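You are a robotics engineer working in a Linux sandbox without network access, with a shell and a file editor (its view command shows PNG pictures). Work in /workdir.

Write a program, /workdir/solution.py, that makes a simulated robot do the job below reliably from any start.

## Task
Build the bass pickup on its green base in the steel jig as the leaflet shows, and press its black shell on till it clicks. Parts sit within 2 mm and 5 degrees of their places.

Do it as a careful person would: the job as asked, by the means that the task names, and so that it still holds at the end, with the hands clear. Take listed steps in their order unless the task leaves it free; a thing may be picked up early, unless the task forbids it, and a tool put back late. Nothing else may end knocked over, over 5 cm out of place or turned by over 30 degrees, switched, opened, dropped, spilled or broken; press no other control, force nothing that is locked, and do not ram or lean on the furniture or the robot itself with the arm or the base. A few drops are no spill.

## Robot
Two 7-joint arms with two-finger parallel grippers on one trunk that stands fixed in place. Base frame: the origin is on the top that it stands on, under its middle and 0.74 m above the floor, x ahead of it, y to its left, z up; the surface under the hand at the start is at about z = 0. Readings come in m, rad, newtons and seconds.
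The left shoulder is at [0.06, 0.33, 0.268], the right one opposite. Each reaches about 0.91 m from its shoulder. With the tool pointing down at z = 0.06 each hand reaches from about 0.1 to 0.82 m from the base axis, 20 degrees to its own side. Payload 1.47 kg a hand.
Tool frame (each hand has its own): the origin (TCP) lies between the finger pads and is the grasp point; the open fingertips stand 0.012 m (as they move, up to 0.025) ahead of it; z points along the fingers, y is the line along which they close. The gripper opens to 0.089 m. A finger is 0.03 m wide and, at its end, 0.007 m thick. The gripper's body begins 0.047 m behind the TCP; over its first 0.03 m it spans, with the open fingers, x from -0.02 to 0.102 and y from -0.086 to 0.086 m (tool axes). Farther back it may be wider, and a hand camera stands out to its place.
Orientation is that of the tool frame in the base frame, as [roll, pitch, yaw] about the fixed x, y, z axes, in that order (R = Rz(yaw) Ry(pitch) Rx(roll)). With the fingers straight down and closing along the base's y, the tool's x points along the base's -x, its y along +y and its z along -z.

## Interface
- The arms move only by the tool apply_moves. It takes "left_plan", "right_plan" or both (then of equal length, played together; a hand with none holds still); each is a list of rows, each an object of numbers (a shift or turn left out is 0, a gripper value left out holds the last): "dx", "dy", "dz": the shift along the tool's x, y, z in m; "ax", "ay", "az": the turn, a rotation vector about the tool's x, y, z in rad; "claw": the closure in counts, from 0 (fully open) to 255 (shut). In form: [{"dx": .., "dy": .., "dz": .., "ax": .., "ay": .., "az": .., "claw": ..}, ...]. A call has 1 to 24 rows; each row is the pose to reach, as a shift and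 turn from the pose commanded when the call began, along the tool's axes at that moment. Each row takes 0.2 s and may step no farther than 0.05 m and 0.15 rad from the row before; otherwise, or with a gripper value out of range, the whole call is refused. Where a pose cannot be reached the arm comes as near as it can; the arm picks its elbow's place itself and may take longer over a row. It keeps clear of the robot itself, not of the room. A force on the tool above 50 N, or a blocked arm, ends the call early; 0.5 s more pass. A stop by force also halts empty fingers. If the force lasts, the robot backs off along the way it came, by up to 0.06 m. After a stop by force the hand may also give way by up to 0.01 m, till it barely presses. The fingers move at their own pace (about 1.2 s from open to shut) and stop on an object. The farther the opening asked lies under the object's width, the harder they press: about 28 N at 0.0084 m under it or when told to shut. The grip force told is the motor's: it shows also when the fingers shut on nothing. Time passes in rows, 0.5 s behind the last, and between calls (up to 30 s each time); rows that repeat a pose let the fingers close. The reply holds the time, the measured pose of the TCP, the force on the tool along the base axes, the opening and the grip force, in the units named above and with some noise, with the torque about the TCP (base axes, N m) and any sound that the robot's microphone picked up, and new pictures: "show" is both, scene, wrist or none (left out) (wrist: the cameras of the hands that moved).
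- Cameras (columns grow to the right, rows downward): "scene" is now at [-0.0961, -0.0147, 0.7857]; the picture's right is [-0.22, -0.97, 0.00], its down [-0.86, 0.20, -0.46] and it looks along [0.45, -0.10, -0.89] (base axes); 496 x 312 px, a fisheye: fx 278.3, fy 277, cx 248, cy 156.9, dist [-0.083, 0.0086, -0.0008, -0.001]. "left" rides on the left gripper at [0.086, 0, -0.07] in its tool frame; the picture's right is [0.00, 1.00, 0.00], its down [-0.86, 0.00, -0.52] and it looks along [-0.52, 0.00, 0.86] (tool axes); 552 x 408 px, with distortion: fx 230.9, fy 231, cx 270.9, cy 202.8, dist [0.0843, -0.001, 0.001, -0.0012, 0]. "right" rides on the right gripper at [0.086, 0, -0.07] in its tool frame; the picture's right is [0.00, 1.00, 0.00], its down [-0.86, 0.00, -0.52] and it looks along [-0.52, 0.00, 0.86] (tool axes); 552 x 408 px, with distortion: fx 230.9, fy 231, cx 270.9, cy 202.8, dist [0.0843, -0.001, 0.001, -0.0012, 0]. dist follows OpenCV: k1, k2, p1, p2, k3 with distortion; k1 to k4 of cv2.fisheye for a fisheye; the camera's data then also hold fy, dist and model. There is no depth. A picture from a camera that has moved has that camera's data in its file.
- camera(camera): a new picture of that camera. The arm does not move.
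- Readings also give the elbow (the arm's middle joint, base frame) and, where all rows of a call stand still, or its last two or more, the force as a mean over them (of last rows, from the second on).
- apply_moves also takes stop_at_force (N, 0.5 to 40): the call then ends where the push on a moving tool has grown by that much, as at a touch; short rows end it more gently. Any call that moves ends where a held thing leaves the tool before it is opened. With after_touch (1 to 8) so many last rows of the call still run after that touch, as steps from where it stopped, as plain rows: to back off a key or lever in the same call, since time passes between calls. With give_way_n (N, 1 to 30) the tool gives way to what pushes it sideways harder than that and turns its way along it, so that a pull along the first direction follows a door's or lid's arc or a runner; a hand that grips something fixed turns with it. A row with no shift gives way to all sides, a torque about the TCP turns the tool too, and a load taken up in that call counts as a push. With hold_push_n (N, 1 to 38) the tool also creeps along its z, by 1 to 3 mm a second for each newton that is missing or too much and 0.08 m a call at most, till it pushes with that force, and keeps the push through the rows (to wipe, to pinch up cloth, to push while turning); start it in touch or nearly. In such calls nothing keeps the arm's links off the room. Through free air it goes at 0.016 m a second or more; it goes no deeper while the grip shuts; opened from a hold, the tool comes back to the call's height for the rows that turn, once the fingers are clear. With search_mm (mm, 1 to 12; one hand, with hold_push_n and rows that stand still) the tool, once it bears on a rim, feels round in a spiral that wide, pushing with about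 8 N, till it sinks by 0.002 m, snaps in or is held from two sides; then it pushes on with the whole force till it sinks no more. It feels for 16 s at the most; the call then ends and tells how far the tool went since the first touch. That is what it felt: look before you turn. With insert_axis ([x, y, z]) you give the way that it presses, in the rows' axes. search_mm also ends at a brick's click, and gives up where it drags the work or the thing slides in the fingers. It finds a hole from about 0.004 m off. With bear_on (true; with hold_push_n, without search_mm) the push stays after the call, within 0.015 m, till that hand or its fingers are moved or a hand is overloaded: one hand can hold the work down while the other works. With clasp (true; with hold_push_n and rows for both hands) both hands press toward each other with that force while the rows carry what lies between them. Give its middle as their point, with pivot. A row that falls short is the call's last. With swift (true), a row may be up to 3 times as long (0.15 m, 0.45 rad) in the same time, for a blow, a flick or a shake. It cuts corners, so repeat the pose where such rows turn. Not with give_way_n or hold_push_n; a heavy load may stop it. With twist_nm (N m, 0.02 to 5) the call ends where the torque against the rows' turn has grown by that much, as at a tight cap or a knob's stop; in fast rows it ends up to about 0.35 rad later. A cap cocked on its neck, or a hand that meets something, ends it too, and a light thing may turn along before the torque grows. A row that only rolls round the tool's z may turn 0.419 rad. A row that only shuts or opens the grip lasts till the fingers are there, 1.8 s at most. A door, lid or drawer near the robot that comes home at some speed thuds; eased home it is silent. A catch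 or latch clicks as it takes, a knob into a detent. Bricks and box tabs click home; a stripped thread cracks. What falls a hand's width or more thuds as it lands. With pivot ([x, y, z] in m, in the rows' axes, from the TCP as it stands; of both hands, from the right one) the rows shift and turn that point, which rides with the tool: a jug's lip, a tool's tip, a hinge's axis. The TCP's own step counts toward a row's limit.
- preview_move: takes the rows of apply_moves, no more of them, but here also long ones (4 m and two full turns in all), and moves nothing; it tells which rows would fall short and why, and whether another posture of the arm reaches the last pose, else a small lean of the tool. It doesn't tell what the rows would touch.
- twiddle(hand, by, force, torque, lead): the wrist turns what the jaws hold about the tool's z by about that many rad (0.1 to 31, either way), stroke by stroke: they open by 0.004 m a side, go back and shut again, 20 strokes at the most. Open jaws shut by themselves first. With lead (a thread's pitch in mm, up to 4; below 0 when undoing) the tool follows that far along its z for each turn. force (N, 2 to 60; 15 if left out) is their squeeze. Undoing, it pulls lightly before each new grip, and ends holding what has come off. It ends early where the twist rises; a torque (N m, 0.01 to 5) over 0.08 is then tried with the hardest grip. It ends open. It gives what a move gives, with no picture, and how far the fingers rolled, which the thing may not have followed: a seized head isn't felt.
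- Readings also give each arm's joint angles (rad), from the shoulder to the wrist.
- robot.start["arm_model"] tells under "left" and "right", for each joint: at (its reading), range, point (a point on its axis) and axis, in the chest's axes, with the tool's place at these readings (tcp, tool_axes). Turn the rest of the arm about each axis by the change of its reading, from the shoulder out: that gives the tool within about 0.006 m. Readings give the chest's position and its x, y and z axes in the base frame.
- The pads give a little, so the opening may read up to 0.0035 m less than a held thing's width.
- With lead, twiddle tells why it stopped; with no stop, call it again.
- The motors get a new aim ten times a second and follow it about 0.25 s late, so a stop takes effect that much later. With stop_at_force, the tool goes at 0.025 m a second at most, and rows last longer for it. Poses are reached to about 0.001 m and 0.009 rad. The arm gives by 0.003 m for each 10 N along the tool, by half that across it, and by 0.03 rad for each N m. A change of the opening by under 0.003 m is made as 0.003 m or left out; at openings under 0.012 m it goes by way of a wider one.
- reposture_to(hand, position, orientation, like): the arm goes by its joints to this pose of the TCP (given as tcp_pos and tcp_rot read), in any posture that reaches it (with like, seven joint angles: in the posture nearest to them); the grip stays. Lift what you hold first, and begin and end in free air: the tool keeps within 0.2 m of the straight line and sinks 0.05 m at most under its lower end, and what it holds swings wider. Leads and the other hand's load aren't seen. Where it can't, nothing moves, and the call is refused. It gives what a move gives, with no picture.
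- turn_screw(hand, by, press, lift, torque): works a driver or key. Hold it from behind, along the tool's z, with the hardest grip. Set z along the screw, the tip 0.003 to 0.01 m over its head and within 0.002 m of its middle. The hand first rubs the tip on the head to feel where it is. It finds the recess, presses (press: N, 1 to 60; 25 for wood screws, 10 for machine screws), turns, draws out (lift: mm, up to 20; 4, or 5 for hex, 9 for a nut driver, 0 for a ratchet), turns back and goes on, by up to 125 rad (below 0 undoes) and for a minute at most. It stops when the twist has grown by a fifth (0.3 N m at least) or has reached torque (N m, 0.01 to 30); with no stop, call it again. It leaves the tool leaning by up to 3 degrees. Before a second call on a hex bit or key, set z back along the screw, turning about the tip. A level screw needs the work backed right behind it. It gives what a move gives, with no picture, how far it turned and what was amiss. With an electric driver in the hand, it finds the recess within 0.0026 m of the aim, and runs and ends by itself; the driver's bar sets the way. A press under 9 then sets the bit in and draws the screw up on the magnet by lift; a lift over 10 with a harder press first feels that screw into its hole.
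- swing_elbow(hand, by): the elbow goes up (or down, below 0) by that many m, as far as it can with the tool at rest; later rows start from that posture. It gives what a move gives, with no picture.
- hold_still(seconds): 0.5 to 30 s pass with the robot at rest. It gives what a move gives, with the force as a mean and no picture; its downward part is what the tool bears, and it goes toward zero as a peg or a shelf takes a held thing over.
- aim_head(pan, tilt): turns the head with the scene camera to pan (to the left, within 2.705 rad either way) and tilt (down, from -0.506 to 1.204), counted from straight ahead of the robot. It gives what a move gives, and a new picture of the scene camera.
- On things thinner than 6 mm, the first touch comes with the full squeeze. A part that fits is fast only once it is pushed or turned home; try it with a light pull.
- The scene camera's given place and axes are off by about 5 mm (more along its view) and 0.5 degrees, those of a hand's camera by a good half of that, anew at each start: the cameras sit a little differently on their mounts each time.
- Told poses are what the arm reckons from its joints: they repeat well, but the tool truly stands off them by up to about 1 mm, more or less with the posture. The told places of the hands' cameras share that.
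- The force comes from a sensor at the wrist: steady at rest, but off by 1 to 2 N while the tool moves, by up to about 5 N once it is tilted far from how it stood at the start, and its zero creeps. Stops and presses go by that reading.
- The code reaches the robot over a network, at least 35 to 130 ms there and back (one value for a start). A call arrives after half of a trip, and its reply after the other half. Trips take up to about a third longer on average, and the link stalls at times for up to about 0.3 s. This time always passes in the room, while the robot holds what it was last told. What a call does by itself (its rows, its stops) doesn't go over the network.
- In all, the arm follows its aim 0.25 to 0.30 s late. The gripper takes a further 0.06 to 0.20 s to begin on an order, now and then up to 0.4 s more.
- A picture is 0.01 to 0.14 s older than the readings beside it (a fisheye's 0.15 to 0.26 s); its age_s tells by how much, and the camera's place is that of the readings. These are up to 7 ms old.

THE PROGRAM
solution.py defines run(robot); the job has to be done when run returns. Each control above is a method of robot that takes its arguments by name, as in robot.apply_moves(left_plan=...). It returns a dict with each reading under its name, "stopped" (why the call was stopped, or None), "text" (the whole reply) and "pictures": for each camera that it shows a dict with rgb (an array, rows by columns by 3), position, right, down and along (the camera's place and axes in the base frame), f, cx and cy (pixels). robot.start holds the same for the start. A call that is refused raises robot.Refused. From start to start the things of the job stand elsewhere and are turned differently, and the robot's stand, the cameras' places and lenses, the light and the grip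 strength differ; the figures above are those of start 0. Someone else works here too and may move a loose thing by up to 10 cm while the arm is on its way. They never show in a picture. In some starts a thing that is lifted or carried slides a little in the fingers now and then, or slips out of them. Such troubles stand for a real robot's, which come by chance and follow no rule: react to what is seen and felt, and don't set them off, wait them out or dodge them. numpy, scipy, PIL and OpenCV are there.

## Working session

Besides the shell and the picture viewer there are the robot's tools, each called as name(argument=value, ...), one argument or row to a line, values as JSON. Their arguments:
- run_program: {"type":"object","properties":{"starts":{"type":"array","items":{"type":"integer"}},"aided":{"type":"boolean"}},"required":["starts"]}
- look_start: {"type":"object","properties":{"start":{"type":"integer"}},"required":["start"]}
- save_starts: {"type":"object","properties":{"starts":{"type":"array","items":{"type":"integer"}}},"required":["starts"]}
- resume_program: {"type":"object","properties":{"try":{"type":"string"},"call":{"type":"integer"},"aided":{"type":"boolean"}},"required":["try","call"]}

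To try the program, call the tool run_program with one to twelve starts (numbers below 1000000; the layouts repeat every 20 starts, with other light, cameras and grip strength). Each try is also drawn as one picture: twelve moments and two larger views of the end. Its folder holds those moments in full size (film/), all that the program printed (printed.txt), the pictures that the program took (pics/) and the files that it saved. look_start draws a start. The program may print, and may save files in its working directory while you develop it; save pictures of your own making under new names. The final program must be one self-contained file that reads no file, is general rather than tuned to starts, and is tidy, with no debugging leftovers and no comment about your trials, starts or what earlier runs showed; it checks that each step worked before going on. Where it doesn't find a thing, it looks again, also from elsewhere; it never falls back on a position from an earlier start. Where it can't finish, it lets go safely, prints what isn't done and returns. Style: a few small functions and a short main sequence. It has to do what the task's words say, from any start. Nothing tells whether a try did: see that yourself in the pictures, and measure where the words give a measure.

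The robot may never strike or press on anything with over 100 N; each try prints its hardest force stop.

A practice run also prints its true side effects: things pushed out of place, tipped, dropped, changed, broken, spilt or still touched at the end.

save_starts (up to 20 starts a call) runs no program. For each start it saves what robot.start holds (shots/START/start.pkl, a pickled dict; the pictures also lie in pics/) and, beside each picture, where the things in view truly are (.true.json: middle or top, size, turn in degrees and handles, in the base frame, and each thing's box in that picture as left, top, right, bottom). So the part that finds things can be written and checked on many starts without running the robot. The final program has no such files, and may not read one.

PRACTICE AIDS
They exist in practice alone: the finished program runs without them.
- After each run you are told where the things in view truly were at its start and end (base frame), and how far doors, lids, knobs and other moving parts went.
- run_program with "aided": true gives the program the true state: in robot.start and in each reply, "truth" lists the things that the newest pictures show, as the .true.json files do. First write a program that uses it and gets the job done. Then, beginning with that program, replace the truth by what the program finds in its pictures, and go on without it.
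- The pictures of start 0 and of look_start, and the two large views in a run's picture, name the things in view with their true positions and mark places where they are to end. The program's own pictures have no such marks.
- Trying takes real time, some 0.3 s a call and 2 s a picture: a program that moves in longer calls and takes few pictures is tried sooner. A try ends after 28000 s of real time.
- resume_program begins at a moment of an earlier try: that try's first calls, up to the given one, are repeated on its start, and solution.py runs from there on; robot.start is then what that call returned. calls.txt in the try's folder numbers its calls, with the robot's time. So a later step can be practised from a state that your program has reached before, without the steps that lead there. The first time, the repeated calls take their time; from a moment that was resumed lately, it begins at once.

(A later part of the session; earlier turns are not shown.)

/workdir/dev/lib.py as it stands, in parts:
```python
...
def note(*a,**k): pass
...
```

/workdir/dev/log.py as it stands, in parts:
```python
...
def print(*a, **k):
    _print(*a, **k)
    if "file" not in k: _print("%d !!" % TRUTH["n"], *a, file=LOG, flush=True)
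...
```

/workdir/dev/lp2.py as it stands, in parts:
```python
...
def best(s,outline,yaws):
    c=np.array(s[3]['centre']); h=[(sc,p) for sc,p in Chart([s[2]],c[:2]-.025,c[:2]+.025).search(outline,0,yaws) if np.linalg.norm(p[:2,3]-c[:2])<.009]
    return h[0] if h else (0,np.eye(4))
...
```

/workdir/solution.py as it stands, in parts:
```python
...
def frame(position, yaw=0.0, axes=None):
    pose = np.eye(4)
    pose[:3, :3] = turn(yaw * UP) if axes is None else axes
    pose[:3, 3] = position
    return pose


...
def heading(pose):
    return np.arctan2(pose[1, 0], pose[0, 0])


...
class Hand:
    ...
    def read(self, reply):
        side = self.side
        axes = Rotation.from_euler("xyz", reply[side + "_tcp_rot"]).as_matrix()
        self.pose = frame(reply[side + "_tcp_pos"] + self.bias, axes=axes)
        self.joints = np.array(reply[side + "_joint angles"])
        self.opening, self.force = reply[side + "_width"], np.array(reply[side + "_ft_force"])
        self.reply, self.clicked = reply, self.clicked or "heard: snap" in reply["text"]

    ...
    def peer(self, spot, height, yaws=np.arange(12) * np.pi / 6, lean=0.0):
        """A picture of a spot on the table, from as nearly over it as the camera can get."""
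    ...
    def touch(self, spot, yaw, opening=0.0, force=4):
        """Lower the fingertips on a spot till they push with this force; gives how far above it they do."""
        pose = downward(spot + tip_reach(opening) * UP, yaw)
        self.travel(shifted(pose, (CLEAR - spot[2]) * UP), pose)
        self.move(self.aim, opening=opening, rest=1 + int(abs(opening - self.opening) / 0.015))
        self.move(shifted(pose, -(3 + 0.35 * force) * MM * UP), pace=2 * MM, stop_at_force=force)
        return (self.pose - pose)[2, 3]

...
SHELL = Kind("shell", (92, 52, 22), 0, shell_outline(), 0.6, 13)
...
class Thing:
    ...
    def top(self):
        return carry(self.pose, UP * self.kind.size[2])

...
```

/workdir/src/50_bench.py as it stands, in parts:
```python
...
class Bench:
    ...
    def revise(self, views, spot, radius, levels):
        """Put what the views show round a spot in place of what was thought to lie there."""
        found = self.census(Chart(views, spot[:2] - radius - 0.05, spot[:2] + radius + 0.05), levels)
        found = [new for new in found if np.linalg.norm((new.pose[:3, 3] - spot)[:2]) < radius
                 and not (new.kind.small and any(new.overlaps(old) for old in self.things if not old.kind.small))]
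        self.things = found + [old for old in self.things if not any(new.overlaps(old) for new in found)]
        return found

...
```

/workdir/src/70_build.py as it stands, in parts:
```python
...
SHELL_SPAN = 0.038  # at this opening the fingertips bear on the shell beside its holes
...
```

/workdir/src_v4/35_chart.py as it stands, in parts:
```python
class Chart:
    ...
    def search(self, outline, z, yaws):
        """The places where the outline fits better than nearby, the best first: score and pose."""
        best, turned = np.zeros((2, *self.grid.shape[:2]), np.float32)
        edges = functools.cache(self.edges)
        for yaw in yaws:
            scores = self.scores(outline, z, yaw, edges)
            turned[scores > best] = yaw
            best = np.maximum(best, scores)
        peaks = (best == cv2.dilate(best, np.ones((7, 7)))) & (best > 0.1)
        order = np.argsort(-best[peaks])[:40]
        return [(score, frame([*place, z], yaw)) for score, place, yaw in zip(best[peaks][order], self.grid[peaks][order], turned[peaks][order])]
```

```bash
cd /workdir && sed -n 900,1490p solution.py | head -c 29500
```

```text
    def may_lie(self, thing):
        """Whether a loose part may have its foot there: on the table, the board or the stand."""
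        spot = thing.pose[:3, 3]
        under = [other for other in self.fixed if other.distance(spot, level=True) < MM]
        levels = [height for other in under for height in other.kind.boxes[:, 4]] or [0]
        known = any(other.kind is BOARD for other in self.fixed)
        return (self.on_table(spot) and all(other.kind not in (JIG, TRAY) for other in under)
                and (np.abs(spot[2] - np.array(levels)).min() < 7.5 * MM or not known))

    def on_table(self, spot):
        feet = [np.linalg.norm((spot - hand.chain.shoulder)[:2]) for hand in self.hands]
        return self.room.distance(spot) > 0.005 and min(feet) > 0.08 and spot[1] < self.jig[1, 3] + 0.44

    def revise(self, views, spot, radius, levels):
        """Put what the views show round a spot in place of what was thought to lie there."""
        found = self.census(Chart(views, spot[:2] - radius - 0.05, spot[:2] + radius + 0.05), levels)
        found = [new for new in found if np.linalg.norm((new.pose[:3, 3] - spot)[:2]) < radius
                 and not (new.kind.small and any(new.overlaps(old) for old in self.things if not old.kind.small))]
        self.things = found + [old for old in self.things if not any(new.overlaps(old) for new in found)]
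        return found

    def look_round(self, hand, spot, kinds):
        """Look for things round a spot, and for those of these kinds wherever they may have fallen.
        A keeper bar on its edge passes for one that lies flat."""
        hand.rise()
        levels = [(kind, z) for kind in kinds for z in (0, 7 * MM) if kind is not FALLEN[KEEPER]]
        found = self.revise(hand.peer(spot, 0.2, lean=0.35), spot, 0.14, levels)

    def tour(self, kinds):
        """Look all over the table, from the last loss outward, and then again from other places."""
        for shift in (0, 0.085):
            x, y = np.meshgrid(*(np.arange(low + 0.09 + shift, high, 0.17) for low, high in zip(self.low, self.high)))
            spots = filter(self.on_table, np.c_[x.ravel(), y.ravel(), 0 * x.ravel()])
            for spot in sorted(spots, key=lambda spot: np.linalg.norm(spot - self.last_loss)):
                hand = self.hands[int(spot[1] > 0)]
                self.park(hand.other)
                yield self.look_round(hand, spot, kinds)

    def candidates(self, kinds):
        """Things of these kinds, the plainest first and each twice at most; when none is left, more are sought."""
        offered = []
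        for _ in itertools.chain([None], self.tour(kinds)):
            while things := [thing for thing in self.things if thing.kind in kinds and sum(map(thing.matches, offered)) < 2]:
                offered.append(max(things, key=lambda thing: thing.score - 0.2 * len(self.tried_on(thing))))
                yield offered[-1]

    def tried_on(self, thing):
        """The hands and grips that have been tried on a thing where it lies now."""
        return [(hand, grip) for other, hand, grip in self.tries if thing.matches(other)]

    def others(self, thing):
        return [other for other in self.fixed + self.things if other is not thing]

    def forget(self, thing):
        self.things = [other for other in self.things if other is not thing]

    def strain(self, kind, middles, axes):
        """For each of these places of a part: how far it is from resting on the table and the fixed things, from 0 up."""
        points = kind.inside @ axes.mT + middles[:, None]
        solids = [thing for thing in self.fixed if thing.distance(middles, level=True).min() < 0.05]
        gaps = np.min([thing.distance(points) for thing in solids] + [points[..., 2]], 0)
        afloat = gaps.reshape(len(middles), 2, -1).min(2).max(1) - 0.14 * kind.size[2] - MM
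        return 1.5 * np.clip(-gaps / (2 * MM), 0, 1).mean(1) + 40 * np.maximum(afloat, 0)

    def strain_of(self, thing):
        return self.strain(thing.kind, thing.middle()[None], thing.pose[None, :3, :3])[0]

    def free_spots(self, near):
        """Spots on the table with room round them, the near ones first."""
        x, y = np.meshgrid(np.arange(0.16, 0.5, 0.025), self.jig[1, 3] + np.arange(-0.35, 0.3, 0.025))
        spots = np.c_[x.ravel(), y.ravel(), 0 * x.ravel()]
        gaps = [thing.distance(spots, level=True) for thing in self.fixed + self.things]
        gaps += [np.linalg.norm((spots - hand.chain.shoulder)[:, :2], axis=1) - 0.14 for hand in self.hands]
        room = np.minimum(np.min(gaps + [self.room.distance(spots) - 0.04], 0), 0.09)
        return spots[np.argsort(0.1 * np.linalg.norm(spots - near, axis=1) - room)]


# ---------------------------------------------------------------- picking up

PLAY = 0.012
STEEP = 1.2  # leaning this far, the hand can take a lying pole piece so as to set it on its end
TIPPED = frame(4 * MM * UP, axes=turn([0.8, 0, 0]))  # let go like this, a coil that stood on its edge falls flat


class Grip(collections.namedtuple("Grip", "turned offset lean shallow")):
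    """A way to hold a thing: turned from its length, offset from its middle, leaning, and by a share less deep."""

    def width(self, kind):
        return kind.size[1] if kind is POLE else np.abs([np.sin(self.turned), np.cos(self.turned)]) @ kind.size[:2]

    def opening(self, kind):
        return self.width(kind) + PLAY * (1 - self.shallow)

    def pose(self, thing):
        kind, tool = thing.kind, downward([0, 0, 0], heading(thing.pose) + self.turned, self.lean)
        contact = [-0.008 * np.sign(self.lean), 0, tip_reach(self.width(kind))]
        top = carry(thing.pose, turn(self.turned * UP) @ [self.offset, 0, kind.size[2]])
        depth = kind.depth * (1 - self.shallow) - 0.007 * abs(np.sin(self.lean))
        return shifted(tool, top - depth * UP - carry(tool, contact))


def grips(kind):
    """The ways to hold a thing of this kind, and what each costs."""
    along, across = [(0, 0), (np.pi, 0)], [(np.pi / 2, 9), (-np.pi / 2, 9)]
    short = [(0, 0, 0), (.005, 0, .5), (-.005, 0, .5), (.009, 0, 1), (-.009, 0, 1), (.014, 0, 3), (-.014, 0, 3),
             (0, -.3, 3), (0, .3, 5), (0, .6, 6)]
    long = [(share * kind.size[0], lean, 5 * abs(share) + 8 * abs(lean) + 2 * (lean > 0))
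            for share in (0, .12, -.12, .24, -.24, .35, -.35) for lean in (0, -.25, .25, .5, .7)]
    if kind is POLE:
        ways = [([(turned, 0) for turned in np.arange(0, 2 * np.pi, np.pi / 12)], short)]
    elif kind is LYING_POLE:
        ways = [(along + across + [(turned + askew, 8) for turned, _ in along for askew in (-0.5, 0.5)], short)]
    else:
        ways = [(along, long), (across * bool(kind.size[0] + PLAY < FULL_OPENING), [(0, 0, 0), (.005, .3, 1), (.005, .6, 2)])]
    if kind in UPRIGHT:
        yield from ((Grip(turned, 0, STEEP, 0), -12) for turned, _ in (along if kind.small else across))
    for turns, holds in ways:
        for (turned, a), (offset, lean, b), (shallow, c) in itertools.product(turns, holds, ((0, 0), (.3, 5), (.5, 9))):
            yield Grip(turned, offset, lean, shallow), a + b + c


def ranked_grips(bench, hands, thing):
    """Hands and grips for a thing, first those that keep well clear of all else and have not been tried on it."""
    others = [other for other in bench.others(thing) if other.distance(thing.middle(), level=True) < 0.15]
    tried, queue = bench.tried_on(thing), []
    for grip, cost in grips(thing.kind):
        points = carry(grip.pose(thing), np.r_[finger_points(grip.opening(thing.kind)), BODY])
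        gap = min([1] + [other.distance(points).min() for other in others])
        for hand in hands if gap > -1.5 * MM else ():
            again = sum(1 + 2 * (grip.turned == old.turned) + (grip == old) * (20 if grip.lean == STEEP else 2)
                        for user, old in tried if user is hand)
            queue.append((cost + again + 400 * max(0.008 - gap, 0) + 4000 * max(MM - gap, 0) + 0.3, len(queue), False, hand, grip))
    heapq.heapify(queue)
    while queue:
        cost, number, weighed, hand, grip = heapq.heappop(queue)
        if weighed:
            yield hand, grip
            continue
        pose = grip.pose(thing)
        for effort in hand.options(shifted(pose, CLEAR * UP), grip.opening(thing.kind), pose)[1][:1]:
            reach = np.linalg.norm(pose[:2, 3] - hand.chain.shoulder[:2])
            heapq.heappush(queue, (cost - 0.3 + effort + 3 * abs(reach - 0.35), number, True, hand, grip))


def held(hand, thing, grip):
    """The thing in the tool's frame, squared up between the pads; the opening tells which way up it is."""
    local = Thing(thing.kind, np.linalg.inv(hand.pose) @ thing.pose)
    kind, up, across = thing.kind, unit(local.pose[:3, 2] * [1, 0, 1]), np.array([0, -1, 0])
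    by_ends = hand.opening > kind.size[1] + 5 * MM
    if grip.lean == STEEP:
        kind, up = UPRIGHT[kind], np.cross(up, across)
    elif not by_ends:
        kind = min(kind, FALLEN.get(kind, UPRIGHT.get(kind, kind)), key=lambda form: abs(form.size[1] - hand.opening))
    axes = np.c_[np.cross(across, up), across, up] @ turn(by_ends * np.pi / 2 * UP)
    return Thing(kind, frame(local.middle() * [1, 0, 1] - up * kind.size[2] / 2, axes=axes))


def close_in(bench, kinds):
    """Go to a thing of these kinds and see it from above; gives the hand, the thing and the view."""
    for thing in bench.candidates(kinds):
        spot = thing.pose[:3, 3]
        for hand, grip in itertools.islice(ranked_grips(bench, bench.hands, thing), 1):
            bench.park(hand.other)
            views = (hand.peer(spot, 0.15, [heading(thing.pose) + grip.turned])
                     or hand.peer(spot, 0.15) or hand.peer(spot, 0.22, lean=0.35))
            for new in filter(thing.matches, bench.revise(views, spot, 0.06, [(thing.kind, spot[2])])):
                return hand, new, views
            print(f"the {thing.kind.name} is no longer at {spot.round(3)}")
            bench.forget(thing)
            bench.look_round(hand, spot, kinds)
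    raise DeadEnd(f"no {kinds[0].name} was found within reach")


def hover(bench, hand, thing):
    """Bring the open fingers close over a thing; gives the grip that they are set for."""
    for _, grip in itertools.islice(ranked_grips(bench, [hand], thing), 6):
        bench.tries.append((copy.copy(thing), hand, grip))
        pose = grip.pose(thing)
        hand.rise()
        hand.grip(grip.opening(thing.kind))
        with contextlib.suppress(Trouble):
            hand.travel(shifted(pose, CLEAR * UP), pose)
            if hand.reaches(pose):
                hand.move(shifted(pose, 0.022 * UP), pace=0.005, stop_at_force=4)
                return grip
    raise Trouble(f"the {hand.side} hand cannot get at the {thing.kind.name}")


def locate(bench, thing, views):
    """Fit a thing to the views, lying flat or else, if others bear it, higher, lower or tilted; tells if it is there."""
    def trial(pose, spread):
        pose, met, _ = fit(kind.outline, views, pose, np.array(spread))
        met = min(met, fit(kind.outline, views[-1:], pose, np.array(spread) / 4, reaches=(2,))[1])
        return met - bench.strain_of(Thing(kind, pose)), met, pose

    kind, turning = thing.kind, .0001 if thing.kind is POLE else .05
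    trials = [trial(thing.pose, [.003, .003, .00005 if kind in (FERRITE, LYING_POLE) else .001, .002, .002, turning])]
    if (trials[0][0] < 0.5 or len(bench.tried_on(thing)) > 1) and any(map(thing.overlaps, bench.others(thing))):
        sight = views[0].camera[:3, 3] - thing.middle()
        rolls, pitches = (0, -.25, .25)[:1 + 2 * (kind in (COIL, SHELL))], (0, -.15, .15, -.33, .33)[:1 if kind.small else 5]
        for rise, roll, pitch in itertools.product(np.arange(-12, 13, 4) * MM, rolls, pitches):
            start = stepped(shifted(thing.pose, rise * sight / sight[2]), np.r_[0, 0, 0, roll, pitch, 0])
            if Thing(kind, start).corners()[:, 2].min() > -4 * MM:
                score, met, pose = trial(start, [.003, .003, .002, .1 * (len(rolls) > 1), .1 * (len(pitches) > 1), turning])
                trials.append((score - 0.08, met, pose))
    _, met, thing.pose = max(trials, key=lambda result: result[0])
    return met > 0.15 or kind is LYING_POLE


def aim_at(bench, hand, thing, views):
    """Hover over a thing that the views show and find just how it lies; gives the grip."""
    for _ in range(2):
        grip, guess = hover(bench, hand, thing), thing.pose
        if not locate(bench, thing, views + [hand.look()]):
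            raise Trouble(f"the {thing.kind.name} is no longer under the hand")
        if abs(thing.pose[2, 3] - guess[2, 3]) < 3 * MM and abs(tilt(thing.pose) - tilt(guess)) < 0.1:
            break
    return grip


def take(hand, thing, grip, deeper=0.0):
    """Lower the fingers round a thing, shut them and lift it."""
    pose = grip.pose(thing)
    hand.move(shifted(pose, 0.018 * UP))
    touched = hand.move(shifted(pose, -deeper * UP), pace=0.004, stop_at_force=4)
    hand.look()
    if (hand.pose - pose)[2, 3] > deeper + min(thing.kind.depth * (1 - grip.shallow) - MM, 5 * MM):
        raise Trouble(f"the fingers met something beside the {thing.kind.name}")
    if touched:
        hand.move(shifted(hand.aim, 0.3 * MM * UP))
    hand.grip(0)
    if hand.opening < 5 * MM:
        raise Trouble(f"the fingers missed the {thing.kind.name}")
    hand.load = held(hand, thing, grip)
    hand.rise()


def resting_place(bench, hand):
    """The load as it would lie on a free part of the table, fit to be taken up again, and the tool's pose for that."""
    def roomy(pose):
        return any(hand.options(shifted(pose, CLEAR * UP), hand.opening, pose)[1] < limit)

    points = np.r_[finger_points(hand.opening + PLAY), BODY]
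    stance = TIPPED if hand.load.kind is FALLEN[COIL] else np.eye(4)
    yaws = heading(hand.pose @ hand.load.pose) + np.radians([0, 45, -45, 90, -90, 135, -135, 180])
    for limit, spot, yaw in itertools.product((2.65, 4), bench.free_spots(hand.pose[:3, 3])[:80:4], yaws):
        rest = Thing(hand.load.kind, frame(spot, yaw) @ stance)
        pose = rest.pose @ np.linalg.inv(hand.load.pose)
        gap = min(other.distance(np.r_[carry(pose, points), rest.corners()]).min() for other in bench.others(rest))
        if gap > 0.01 and not bench.tried_on(rest) and roomy(pose):
            for _, grip in itertools.islice(ranked_grips(bench, [hand], rest), 1):
                if grip.lean == STEEP * (rest.kind in UPRIGHT) and roomy(grip.pose(rest)):
                    return rest, pose
    raise Trouble(f"there is no room to put the {hand.load.kind.name} down")


def put_down(bench, hand):
    """Set the held thing on a free part of the table."""
    for _ in range(4):
        hand.rise()
        rest, pose = resting_place(bench, hand)
        with contextlib.suppress(Trouble):
            hand.travel(shifted(pose, (CLEAR + 0.01) * UP), pose)
            hand.move(shifted(pose, -8 * MM * UP), pace=3 * MM, stop_at_force=3)
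            if carry(hand.pose, hand.extremes())[:, 2].min() < 13 * MM:
                hand.release(PLAY)
                bench.last_loss = rest.pose[:3, 3]
                return bench.things.append(rest)
        bench.fixed.append(Thing(OBSTACLE, rest.pose))
    raise Trouble(f"the {hand.load.kind.name} could not be put down")


def pick(bench, kinds):
    """Take up a thing of the first of these kinds, setting it straight first if need be; gives the hand that holds it."""
    for _ in range(5):
        hand, thing, views = close_in(bench, kinds)
        bench.forget(thing)
        bench.last_loss = thing.pose[:3, 3]
        deeper = 3 * MM * min(len(bench.tried_on(thing)), 3) * (thing.pose[2, 3] > 3 * MM)
        grip = aim_at(bench, hand, thing, views)
        take(hand, thing, grip, deeper)
        square = tilt(thing.pose) < 0.06 and grip.lean <= 0 and abs(hand.opening - kinds[0].size[1]) < 1.2 * MM
        if square and not deeper and hand.load.kind is kinds[0]:
            return hand
        put_down(bench, hand)
    raise Trouble(f"the {kinds[0].name} does not come to lie straight")


def drag(hand, stray):
    """Slide a part on the jig lengthwise outward, under the fingertips."""
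    along = stray.pose[:3, 0]
    outward = along * [1, 1, 0] * np.sign(along @ ((stray.middle() - hand.jig[:3, 3]) * [1, 1, 0] + 0.1 * UP))
    if abs(hand.touch(stray.top(), heading(stray.pose) % np.pi)) < 5 * MM:
        hand.move(shifted(hand.aim, 0.6 * stray.kind.size[0] * outward), pace=2 * MM, hold_push_n=4, stop_at_force=12)
        hand.aim = hand.pose
    hand.rise()


def clear_away(bench, stray):
    """Take a part that has fallen on the jig off it; shift it if the fingers cannot get hold of it."""
    hand, _ = next(ranked_grips(bench, bench.hands, stray), (None, None))
    if hand and len(bench.tried_on(stray)) % 3 < 2:
        bench.park(hand.other)
        take(hand, stray, hover(bench, hand, stray), deeper=2 * MM)
        put_down(bench, hand)
    else:
        bench.tries.append((stray, None, None))
        drag(bench.hands[0], stray)


# ---------------------------------------------------------------- watching the jig

STATIONS = ((0, 0.04), (-np.pi / 2, 0.01), (-np.pi, 0.04))  # the right hand's turn and its step back from the jig's middle
CHANGED = np.array([0.15, 0.06, 0.06, 1], np.float32)  # changes of the tones that tell of another thing


def difference(before, now, jig):
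    """A view like the later one whose only tone is how surely each pixel has changed, leaving out shadows on colour."""
    marks = carry(jig, list(itertools.product((-.058, .058), (-.02, .02), [PLATE_TOP])))
    warp = cv2.getPerspectiveTransform(*(view.project(marks + 0.008 * UP).astype(np.float32) for view in (before, now)))
    old = cv2.warpPerspective(before.tones, warp, now.rgb.shape[1::-1], borderValue=[np.nan] * 4)
    new, near = now.tones - np.nanmedian(now.tones - old, (0, 1)), np.ones((3, 3))
    rise, fall = np.clip([new - cv2.dilate(old, near), cv2.erode(old, near) - new], 0, 1)
    steel = np.nanmedian(before.sample(before.project(marks[None])), (0, 1))
    fall[..., LIGHT] *= np.abs(new - steel)[..., [GREEN, WARM]].sum(-1) < 0.09
    view = copy.copy(now)
    view.tones = cv2.GaussianBlur(np.clip((np.maximum(rise, fall) / CHANGED).max(-1) - 0.4, 0, 1), (0, 0), 1)
    return view


class Watch:
    """Tells what has come onto the jig since its pictures were last kept."""

    def __init__(self, bench):
        self.bench, self.hand = bench, bench.hands[0]
        self.kept, self.views, self.changes = {}, {}, []

    def look(self):
        self.bench.park(self.hand.other)
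        self.views = {}
        for station in STATIONS:
            with contextlib.suppress(Trouble):
                self.views[station] = self.bench.overlook(self.hand, *station)
        if not self.views:
            raise DeadEnd("the jig cannot be seen")
        self.changes = [difference(self.kept[at], view, self.hand.jig) for at, view in self.views.items() if at in self.kept]

    def keep(self):
        self.kept = self.views

    def changed(self, points):
        """For each view and each row of points: the share of them at which it has changed."""
        shares = np.array([view.sample(view.project(points)) for view in self.changes])
        return np.where(np.isnan(shares), 0.3, shares).mean(-1)

    def shows(self, thing):
        """How surely a thing's top has come to be where it is said to be."""
        top = np.array(list(itertools.product(np.linspace(-.3, .3, 9), np.linspace(-.3, .3, 5), [1]))) * thing.kind.size
        return self.changed(carry(thing.pose, top)[None]).mean()

    def rate(self, kind, trials):
        """How much of the change a part would explain at each of these places and turns, from 1 down.
        Of a standing pole piece only the top shows, as its side mirrors what is round it."""
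        middles, axes = trials[:, :3], Rotation.from_euler("xyz", trials[:, 3:]).as_matrix()
        sights = [unit(view.camera[:3, 3] - middles) for view in self.changes]
        faces, shown = kind.size.prod() / kind.size, kind.inside
        areas = np.array([np.abs(np.einsum("nab,na->nb", axes, sight)) @ faces for sight in sights]) / faces[2]
        if kind is POLE:
            areas, shown = 0.7, shown * [0.8, 0.9, 0] + UP * kind.size[2] / 2
        gain = areas * (self.changed(shown @ axes.mT + middles[:, None]) - 0.3)
        return gain.mean(0) - self.bench.strain(kind, middles, axes)

    def explain(self, kind):
        """A part of this kind, lying anyhow on or by the jig, that best explains the change."""
        chance = np.random.default_rng(0)
        reach = JIG.size[1::-1] / 2 + kind.size[0] / 2
        ranges = np.array([*reach, .028, 0.8 * (kind in (COIL, SHELL)), {POLE: 0, LYING_POLE: 1.2}.get(kind, 0.6), np.pi])
        middle = np.r_[self.hand.jig[:2, 3], 0.03, 0, 0, 0]
        trials = middle + chance.uniform(-1, 1, (10000, 6)) * ranges
        for spread in np.geomspace(0.25, 0.015, 16):
            scores = self.rate(kind, trials)
            best = trials[np.argsort(-scores)[:80]]
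            steps = chance.normal(0, spread, (1000, 6)) * [.04, .04, .03, 1, 1.5, 2]
            trials = np.r_[best, np.clip(chance.choice(best, 1000) + steps, middle - ranges, middle + ranges)]
        pose = frame(best[0, :3], axes=Rotation.from_euler("xyz", best[0, 3:]).as_matrix())
        return Thing(kind, pose @ frame(-UP * kind.size[2] / 2), scores.max())

    def stray(self, kind):
        """A part of this kind that has fallen on the jig, if there is one."""
        for _ in range(3):
            stray = max(map(self.explain, (POLE, LYING_POLE) if kind is POLE else [kind]), key=lambda thing: thing.score)
            if stray.score < (0.2 if kind is POLE else 0.3):
                return None
            if stray.overlaps(self.bench.fixed[0]) and len(self.bench.tried_on(stray)) < 6:
                return stray
            for view in self.changes:
                view.hide(stray.corners(2 * MM))
        return None


# ---------------------------------------------------------------- building

class Step:
    """A part's place on the base, the height at which it meets its guide, and that of what is under the fingers; in mm."""

    def __init__(self, kind, place, rim, floor):
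        self.kind, self.place, self.rim, self.floor = kind, np.array(place) * MM, rim * MM, floor * MM


STEPS = [Step(KEEPER, (0, -12, 14.5), 17.5, 17.5), Step(KEEPER, (0, 12, 14.5), 17.5, 17.5),
         Step(FERRITE, (0, 0, 14.5), 17.5, 21.5),
         Step(COIL, (0, -12, 21.5), 34, 21.5), Step(COIL, (0, 12, 21.5), 34, 21.5),
         *(Step(POLE, (x, y, 21.5), 33.5, 33.5) for x in (-28.5, -9.5, 9.5, 28.5) for y in (-12, 12)),
         Step(SHELL, (0, 0, 14.5), 38, 14.5)]
SHELL_SPAN = 0.038  # at this opening the fingertips bear on the shell beside its holes


class Work:
    """The pickup so far, and how its base lies in the jig."""

    def __init__(self):
        self.done, self.play = [], np.eye(4)

    def left(self):
        return [step for step in STEPS if step not in self.done]

    def floor(self, step):
        """The height of what is under the fingers as they put a part in."""
        return step.floor + COIL.size[2] * (step.kind is COIL and self.done[-1].kind is COIL)

    def outline(self):
        outline = base_outline(bare=not self.done)
        for step in STEPS:
            if step.kind is COIL:
                outline.join(*(COIL.outline, step.place) if step in self.done else [pins_outline(step.place[1] / MM)])
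        return outline

    def measure(self, hand, views):
        base, met, _ = fit(self.outline(), views, hand.jig @ self.play, [.001, .001, .0001, .0001, .0001, .01], reaches=(4, 2, 1.5))
        if met > 0.25:
            self.play = np.linalg.inv(hand.jig) @ base

    def seated(self, hand, step):
        """The step's part where it belongs, as this hand reckons and facing the way that it works."""
        return Thing(step.kind, hand.jig @ self.play @ frame(step.place, (hand.sense + 1) * np.pi / 2))


def measure_load(hand, view):
    load = hand.load
    pose, met, _ = fit(load.kind.over_base, [view], hand.pose @ load.pose, [.002, .0002, .001, .002, .03, .005])
    if met > 0.35:
        load.pose = np.linalg.inv(hand.pose) @ pose
    elif met < 0.2 and load.kind in (COIL, SHELL):
        raise Trouble(f"the {load.kind.name} has shifted in the fingers")


def insert(hand, work, step):
    """Carry the held part over its place, lower it in and let go."""
    def tool(height):
        return shifted(work.seated(hand, step).pose @ np.linalg.inv(hand.load.pose), (height - step.place[2]) * UP)

    def foot():
        return (np.linalg.inv(hand.jig) @ hand.pose @ hand.load.pose)[2, 3]

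    hand.travel(tool(CLEAR), tool(step.place[2]))
    view = hand.look()
    measure_load(hand, view)
    view.hide(Thing(step.kind, hand.pose @ hand.load.pose).corners(MM))
    work.measure(hand, [view])
    above = step.rim + 2.5 * MM
    hand.move(shifted(tool(above), (hand.aim - hand.pose)[:3, 3] / 2), pace=0.005, stop_at_force=4)
    for _ in range(4):
        hand.look()
        miss = (tool(above) - hand.pose)[:3, 3] * [1, 1, 0]
        if np.abs(miss).max() < 0.55 * MM:
            break
        hand.move(shifted(hand.aim, 0.8 * miss))
    tips = carry(np.linalg.inv(hand.load.pose), finger_points(hand.opening))[:, 2].min()
    lowest = max(step.place[2], work.floor(step) - tips)
    hand.move(shifted(hand.aim, (lowest - 3 * MM - foot()) * UP), pace=1.5 * MM, stop_at_force=4)
    if foot() > lowest + 1.5 * MM:
        hand.move(hand.aim, rest=2, hold_push_n=8, search_mm=3, insert_axis=(-hand.aim[2, :3]).tolist())
        hand.aim = hand.pose
    if foot() > lowest + max(2.5 * MM, (step.rim - lowest) / 2):
        raise Trouble(f"the {step.kind.name} does not go in")
    hand.release(7 * MM)


def feel(hand, part, force=4):
    """How far above its place the top of a part is felt."""
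    height = hand.touch(part.top(), heading(part.pose), SHELL_SPAN * (part.kind is SHELL), force)
    return height


def accept(bench, watch, work, kind):
    """See and feel whether a new part of this kind is in a seat, and rub it in if it nearly is."""
    hand = watch.hand
    for rubbed, size in enumerate((3, 5, 2, 7, 0)):
        leeway = (2.5 if kind is SHELL else 0.8) * MM + 0.15 * MM * rubbed
        watch.look()
        step = max((step for step in work.left() if step.kind is kind), key=lambda step: watch.shows(work.seated(hand, step)))
        part = work.seated(hand, step)
        if watch.shows(part) < 0.5:
            return False
        height = feel(hand, part)
        if leeway < height < 4 * MM and size:
            hand.wiggle(size * MM)
        hand.rise()
        if -2 * MM < height <= leeway:
            work.done.append(step)
            bench.fixed.append(part)
            work.measure(hand, list(watch.views.values()))
            watch.keep()
            return True
        if not leeway < height < 4 * MM:
            break
    return False


def let_go(bench):
    """Set down what the working hand still holds, on a free spot or else where it is, and lift the hand clear."""
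    hand = min(bench.hands, key=lambda hand: hand.pose[2, 3])
    with contextlib.suppress(Trouble, Slip):
        if hand.load:
            put_down(bench, hand)
    with contextlib.suppress(Slip):
        if hand.load:
            hand.move(shifted(hand.aim, -hand.pose[2, 3] * UP), pace=0.005, stop_at_force=3)
    bench.last_loss = hand.pose[:3, 3] * [1, 1, 0]
    hand.release(PLAY)


def add_part(bench, watch, work):
    """Put the next part in; whatever goes wrong, see what became of it and go on from there."""
    step, stray = work.left()[0], None
    kinds = (step.kind, FALLEN[step.kind]) if step.kind in FALLEN else (step.kind,)
    for _ in range(20):
        try:
            if stray:
                clear_away(bench, stray)
            else:
                insert(pick(bench, kinds), work, step)
        except (Trouble, Slip) as trouble:
            print(trouble)
            let_go(bench)
        if accept(bench, watch, work, step.kind):
            return
        stray = watch.stray(step.kind)
        if not stray:
            hand = bench.hands[int(bench.last_loss[1] > 0)]
            bench.park(hand.other)
            bench.look_round(hand, bench.last_loss, kinds)
    raise DeadEnd(f"the {step.kind.name} could not be put in")


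def press_shell(bench, work):
    """Press the shell down till it has clicked and stays down."""
    hand = bench.hands[0]
    shell = work.seated(hand, STEPS[-1])
    loose = feel(hand, shell)
    for force in (24, 30, 36):
        hand.rise()
        feel(hand, shell, force)
        hand.rise()
        height = feel(hand, shell)
        if height < (max(0.9 * MM, loose - 0.6 * MM) if hand.clicked or hand.other.clicked else 0.4 * MM):
            return hand.rise()
    raise DeadEnd("the shell did not click")


def run(robot):
    bench, work = Bench(robot), Work()
    watch = Watch(bench)
    try:
        bench.get_bearings()
        watch.look()
        watch.keep()
        while work.left():
            add_part(bench, watch, work)
        press_shell(bench, work)
    except (DeadEnd, Trouble, Slip) as trouble:
        print(f"{trouble}; not done:", *(step.kind.name + "," for step in work.left()), "pressing the shell home")
        let_go(bench)
    for hand in bench.hands:
        with contextl
```

```bash
cd /workdir && cat mk.sh && grep -n -B3 -A3 "note(" src/50_bench.py | sed -n 1,80p; grep -n -A6 "^def feel" src/70_build.py; tail -5 solution.py
```

```text
#!/bin/bash
# mk.sh [extra dev files] -> development build;  mk.sh final -> clean build
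cd /workdir
if [ "$1" = final ]; then cat src/*.py | grep -v '^ *note(' > solution.py; else cat src/*.py "$@" dev/log.py > solution.py; fi
python -m py_compile solution.py && wc -l solution.py
33-            chart = Chart([view], (0.05, -0.5), (0.75, 0.5), 3 * MM)
34-            jigs = chart.search(JIG.outline, 0, HALF_TURN - np.pi)
35-            leaflets = chart.search(leaflet_outline(), 0, np.radians(np.arange(-20, 21)))
36:            note("scene", [hits[0][0] for hits in (jigs, leaflets) if hits])
37-            if jigs and leaflets and jigs[0][0] > JIG.least and leaflets[0][0] > 0.42:
38-                return jigs[0][1], leaflets[0][1]
39-            for hand in self.hands:
--
49-        self.lay_out(self.hands[0].jig, shifted(leaflet, (self.hands[0].jig - jig)[:3, 3] * [1, 1, 0]))
50-        views += self.sweep(self.hands[0]) + self.calibrate(self.hands[1]) + self.sweep(self.hands[1])
51-        self.things = self.census(Chart(views, self.low, self.high))
52:        note("stock", [(t.kind.name[:4], t.pose, t.score) for t in self.things])
53-
54-    def lay_out(self, jig, leaflet):
55-        x, y = jig[:2, 3]
--
88-            met, jig, mount = max(fits, key=lambda result: result[0], default=(0, None, None))
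89-            if met > 0.42:
90-                height = hand.touch(carry(jig, [-0.061 * hand.sense, 0, PLATE_TOP]), heading(jig) + np.pi / 2)
91:                note("  plate", height * 1000, hand.force)
92-                hand.rise()
93-                _, hand.jig, hand.mount = fit_jig(views, shifted(jig, height * (abs(height) < 2 * MM) * UP), mount)
94:                note("jig", hand.side, len(views), hand.jig, _, hand.mount * 1000)
95-                return [View(view.lens, hand.mount, FULL_OPENING) for view in views]
96-        raise DeadEnd(f"the {hand.side} hand's camera did not find the jig")
97-
--
148-        hand.rise()
149-        levels = [(kind, z) for kind in kinds for z in (0, 7 * MM) if kind is not FALLEN[KEEPER]]
150-        found = self.revise(hand.peer(spot, 0.2, lean=0.35), spot, 0.14, levels)
151:        note("round", [(t.kind.name[:4], t.pose, t.score) for t in found])
152-
153-    def tour(self, kinds):
154-        """Look all over the table, from the last loss outward, and then again from other places."""
94:def feel(hand, part, force=4):
95-    """How far above its place the top of a part is felt."""
96-    height = hand.touch(part.top(), heading(part.pose), SHELL_SPAN * (part.kind is SHELL), force)
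97-    note("  touch", height * 1000, force, hand.clicked)
98-    return height
99-
100-
    for hand in bench.hands:
        with contextlib.suppress(Trouble):
            bench.park(hand)
```

```bash
cd /workdir && cp -r src src_v5 && python - <<'E'
import re
def sub(f,a,b):
    s=open(f).read(); assert s.count(a)==1,(f,a,s.count(a)); open(f,'w').write(s.replace(a,b))
sub('src/50_bench.py','''        found = self.revise(hand.peer(spot, 0.2, lean=0.35), spot, 0.14, levels)
        note("round", [(t.kind.name[:4], t.pose, t.score) for t in found])
''','''        self.revise(hand.peer(spot, 0.2, lean=0.35), spot, 0.14, levels)
''')
sub('src/70_build.py','''    height = hand.touch(part.top(), heading(part.pose), SHELL_SPAN * (part.kind is SHELL), force)
    note("  touch", height * 1000, force, hand.clicked)
    return height
''','''    return hand.touch(part.top(), heading(part.pose), SHELL_SPAN * (part.kind is SHELL), force)
''')
sub('src/35_chart.py','''        order = np.argsort(-best[peaks])[:40]
        return [(score, frame([*place, z], yaw)) for score, place, yaw in zip(best[peaks][order], self.grid[peaks][order], turned[peaks][order])]
''','''        hits = sorted(zip(best[peaks], self.grid[peaks], turned[peaks]), key=lambda hit: -hit[0])
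        return [(score, frame([*place, z], yaw)) for score, place, yaw in hits[:40]]
''')
E
./mk.sh final; awk 'length>135{print FNR": "length}' solution.py
python - <<'E'
import ast,collections
src=open('/workdir/solution.py').read()
t=ast.parse(src)
defs=[]
for n in ast.walk(t):
    if isinstance(n,(ast.FunctionDef,ast.ClassDef)): defs.append(n.name)
for n in t.body:
    if isinstance(n,ast.Assign):
        for x in n.targets:
            for y in ast.walk(x):
                if isinstance(y,ast.Name): defs.append(y.id)
uses=collections.Counter()
for n in ast.walk(t):
    if isinstance(n,ast.Name) and isinstance(n.ctx,ast.Load): uses[n.id]+=1
    if isinstance(n,ast.Attribute) and isinstance(n.ctx,ast.Load): uses[n.attr]+=1
print([d for d in defs if not uses[d]])
# unused locals
for f in ast.walk(t):
    if isinstance(f,ast.FunctionDef):
        st={n.id for n in ast.walk(f) if isinstance(n,ast.Name) and isinstance(n.ctx,ast.Store)}|{a.arg for a in f.args.args}
        ld={n.id for n in ast.walk(f) if isinstance(n,ast.Name) and isinstance(n.ctx,ast.Load)}
        u=st-ld-{'_','self'}
        if u: print(f.name,u)
E
```

```text
1486 solution.py
790: 139
['run', '__init__', '__init__', '__init__', '__init__', '__init__', '__init__', '__init__', '__init__', '__init__', '__init__', '__init__', '__init__']
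```

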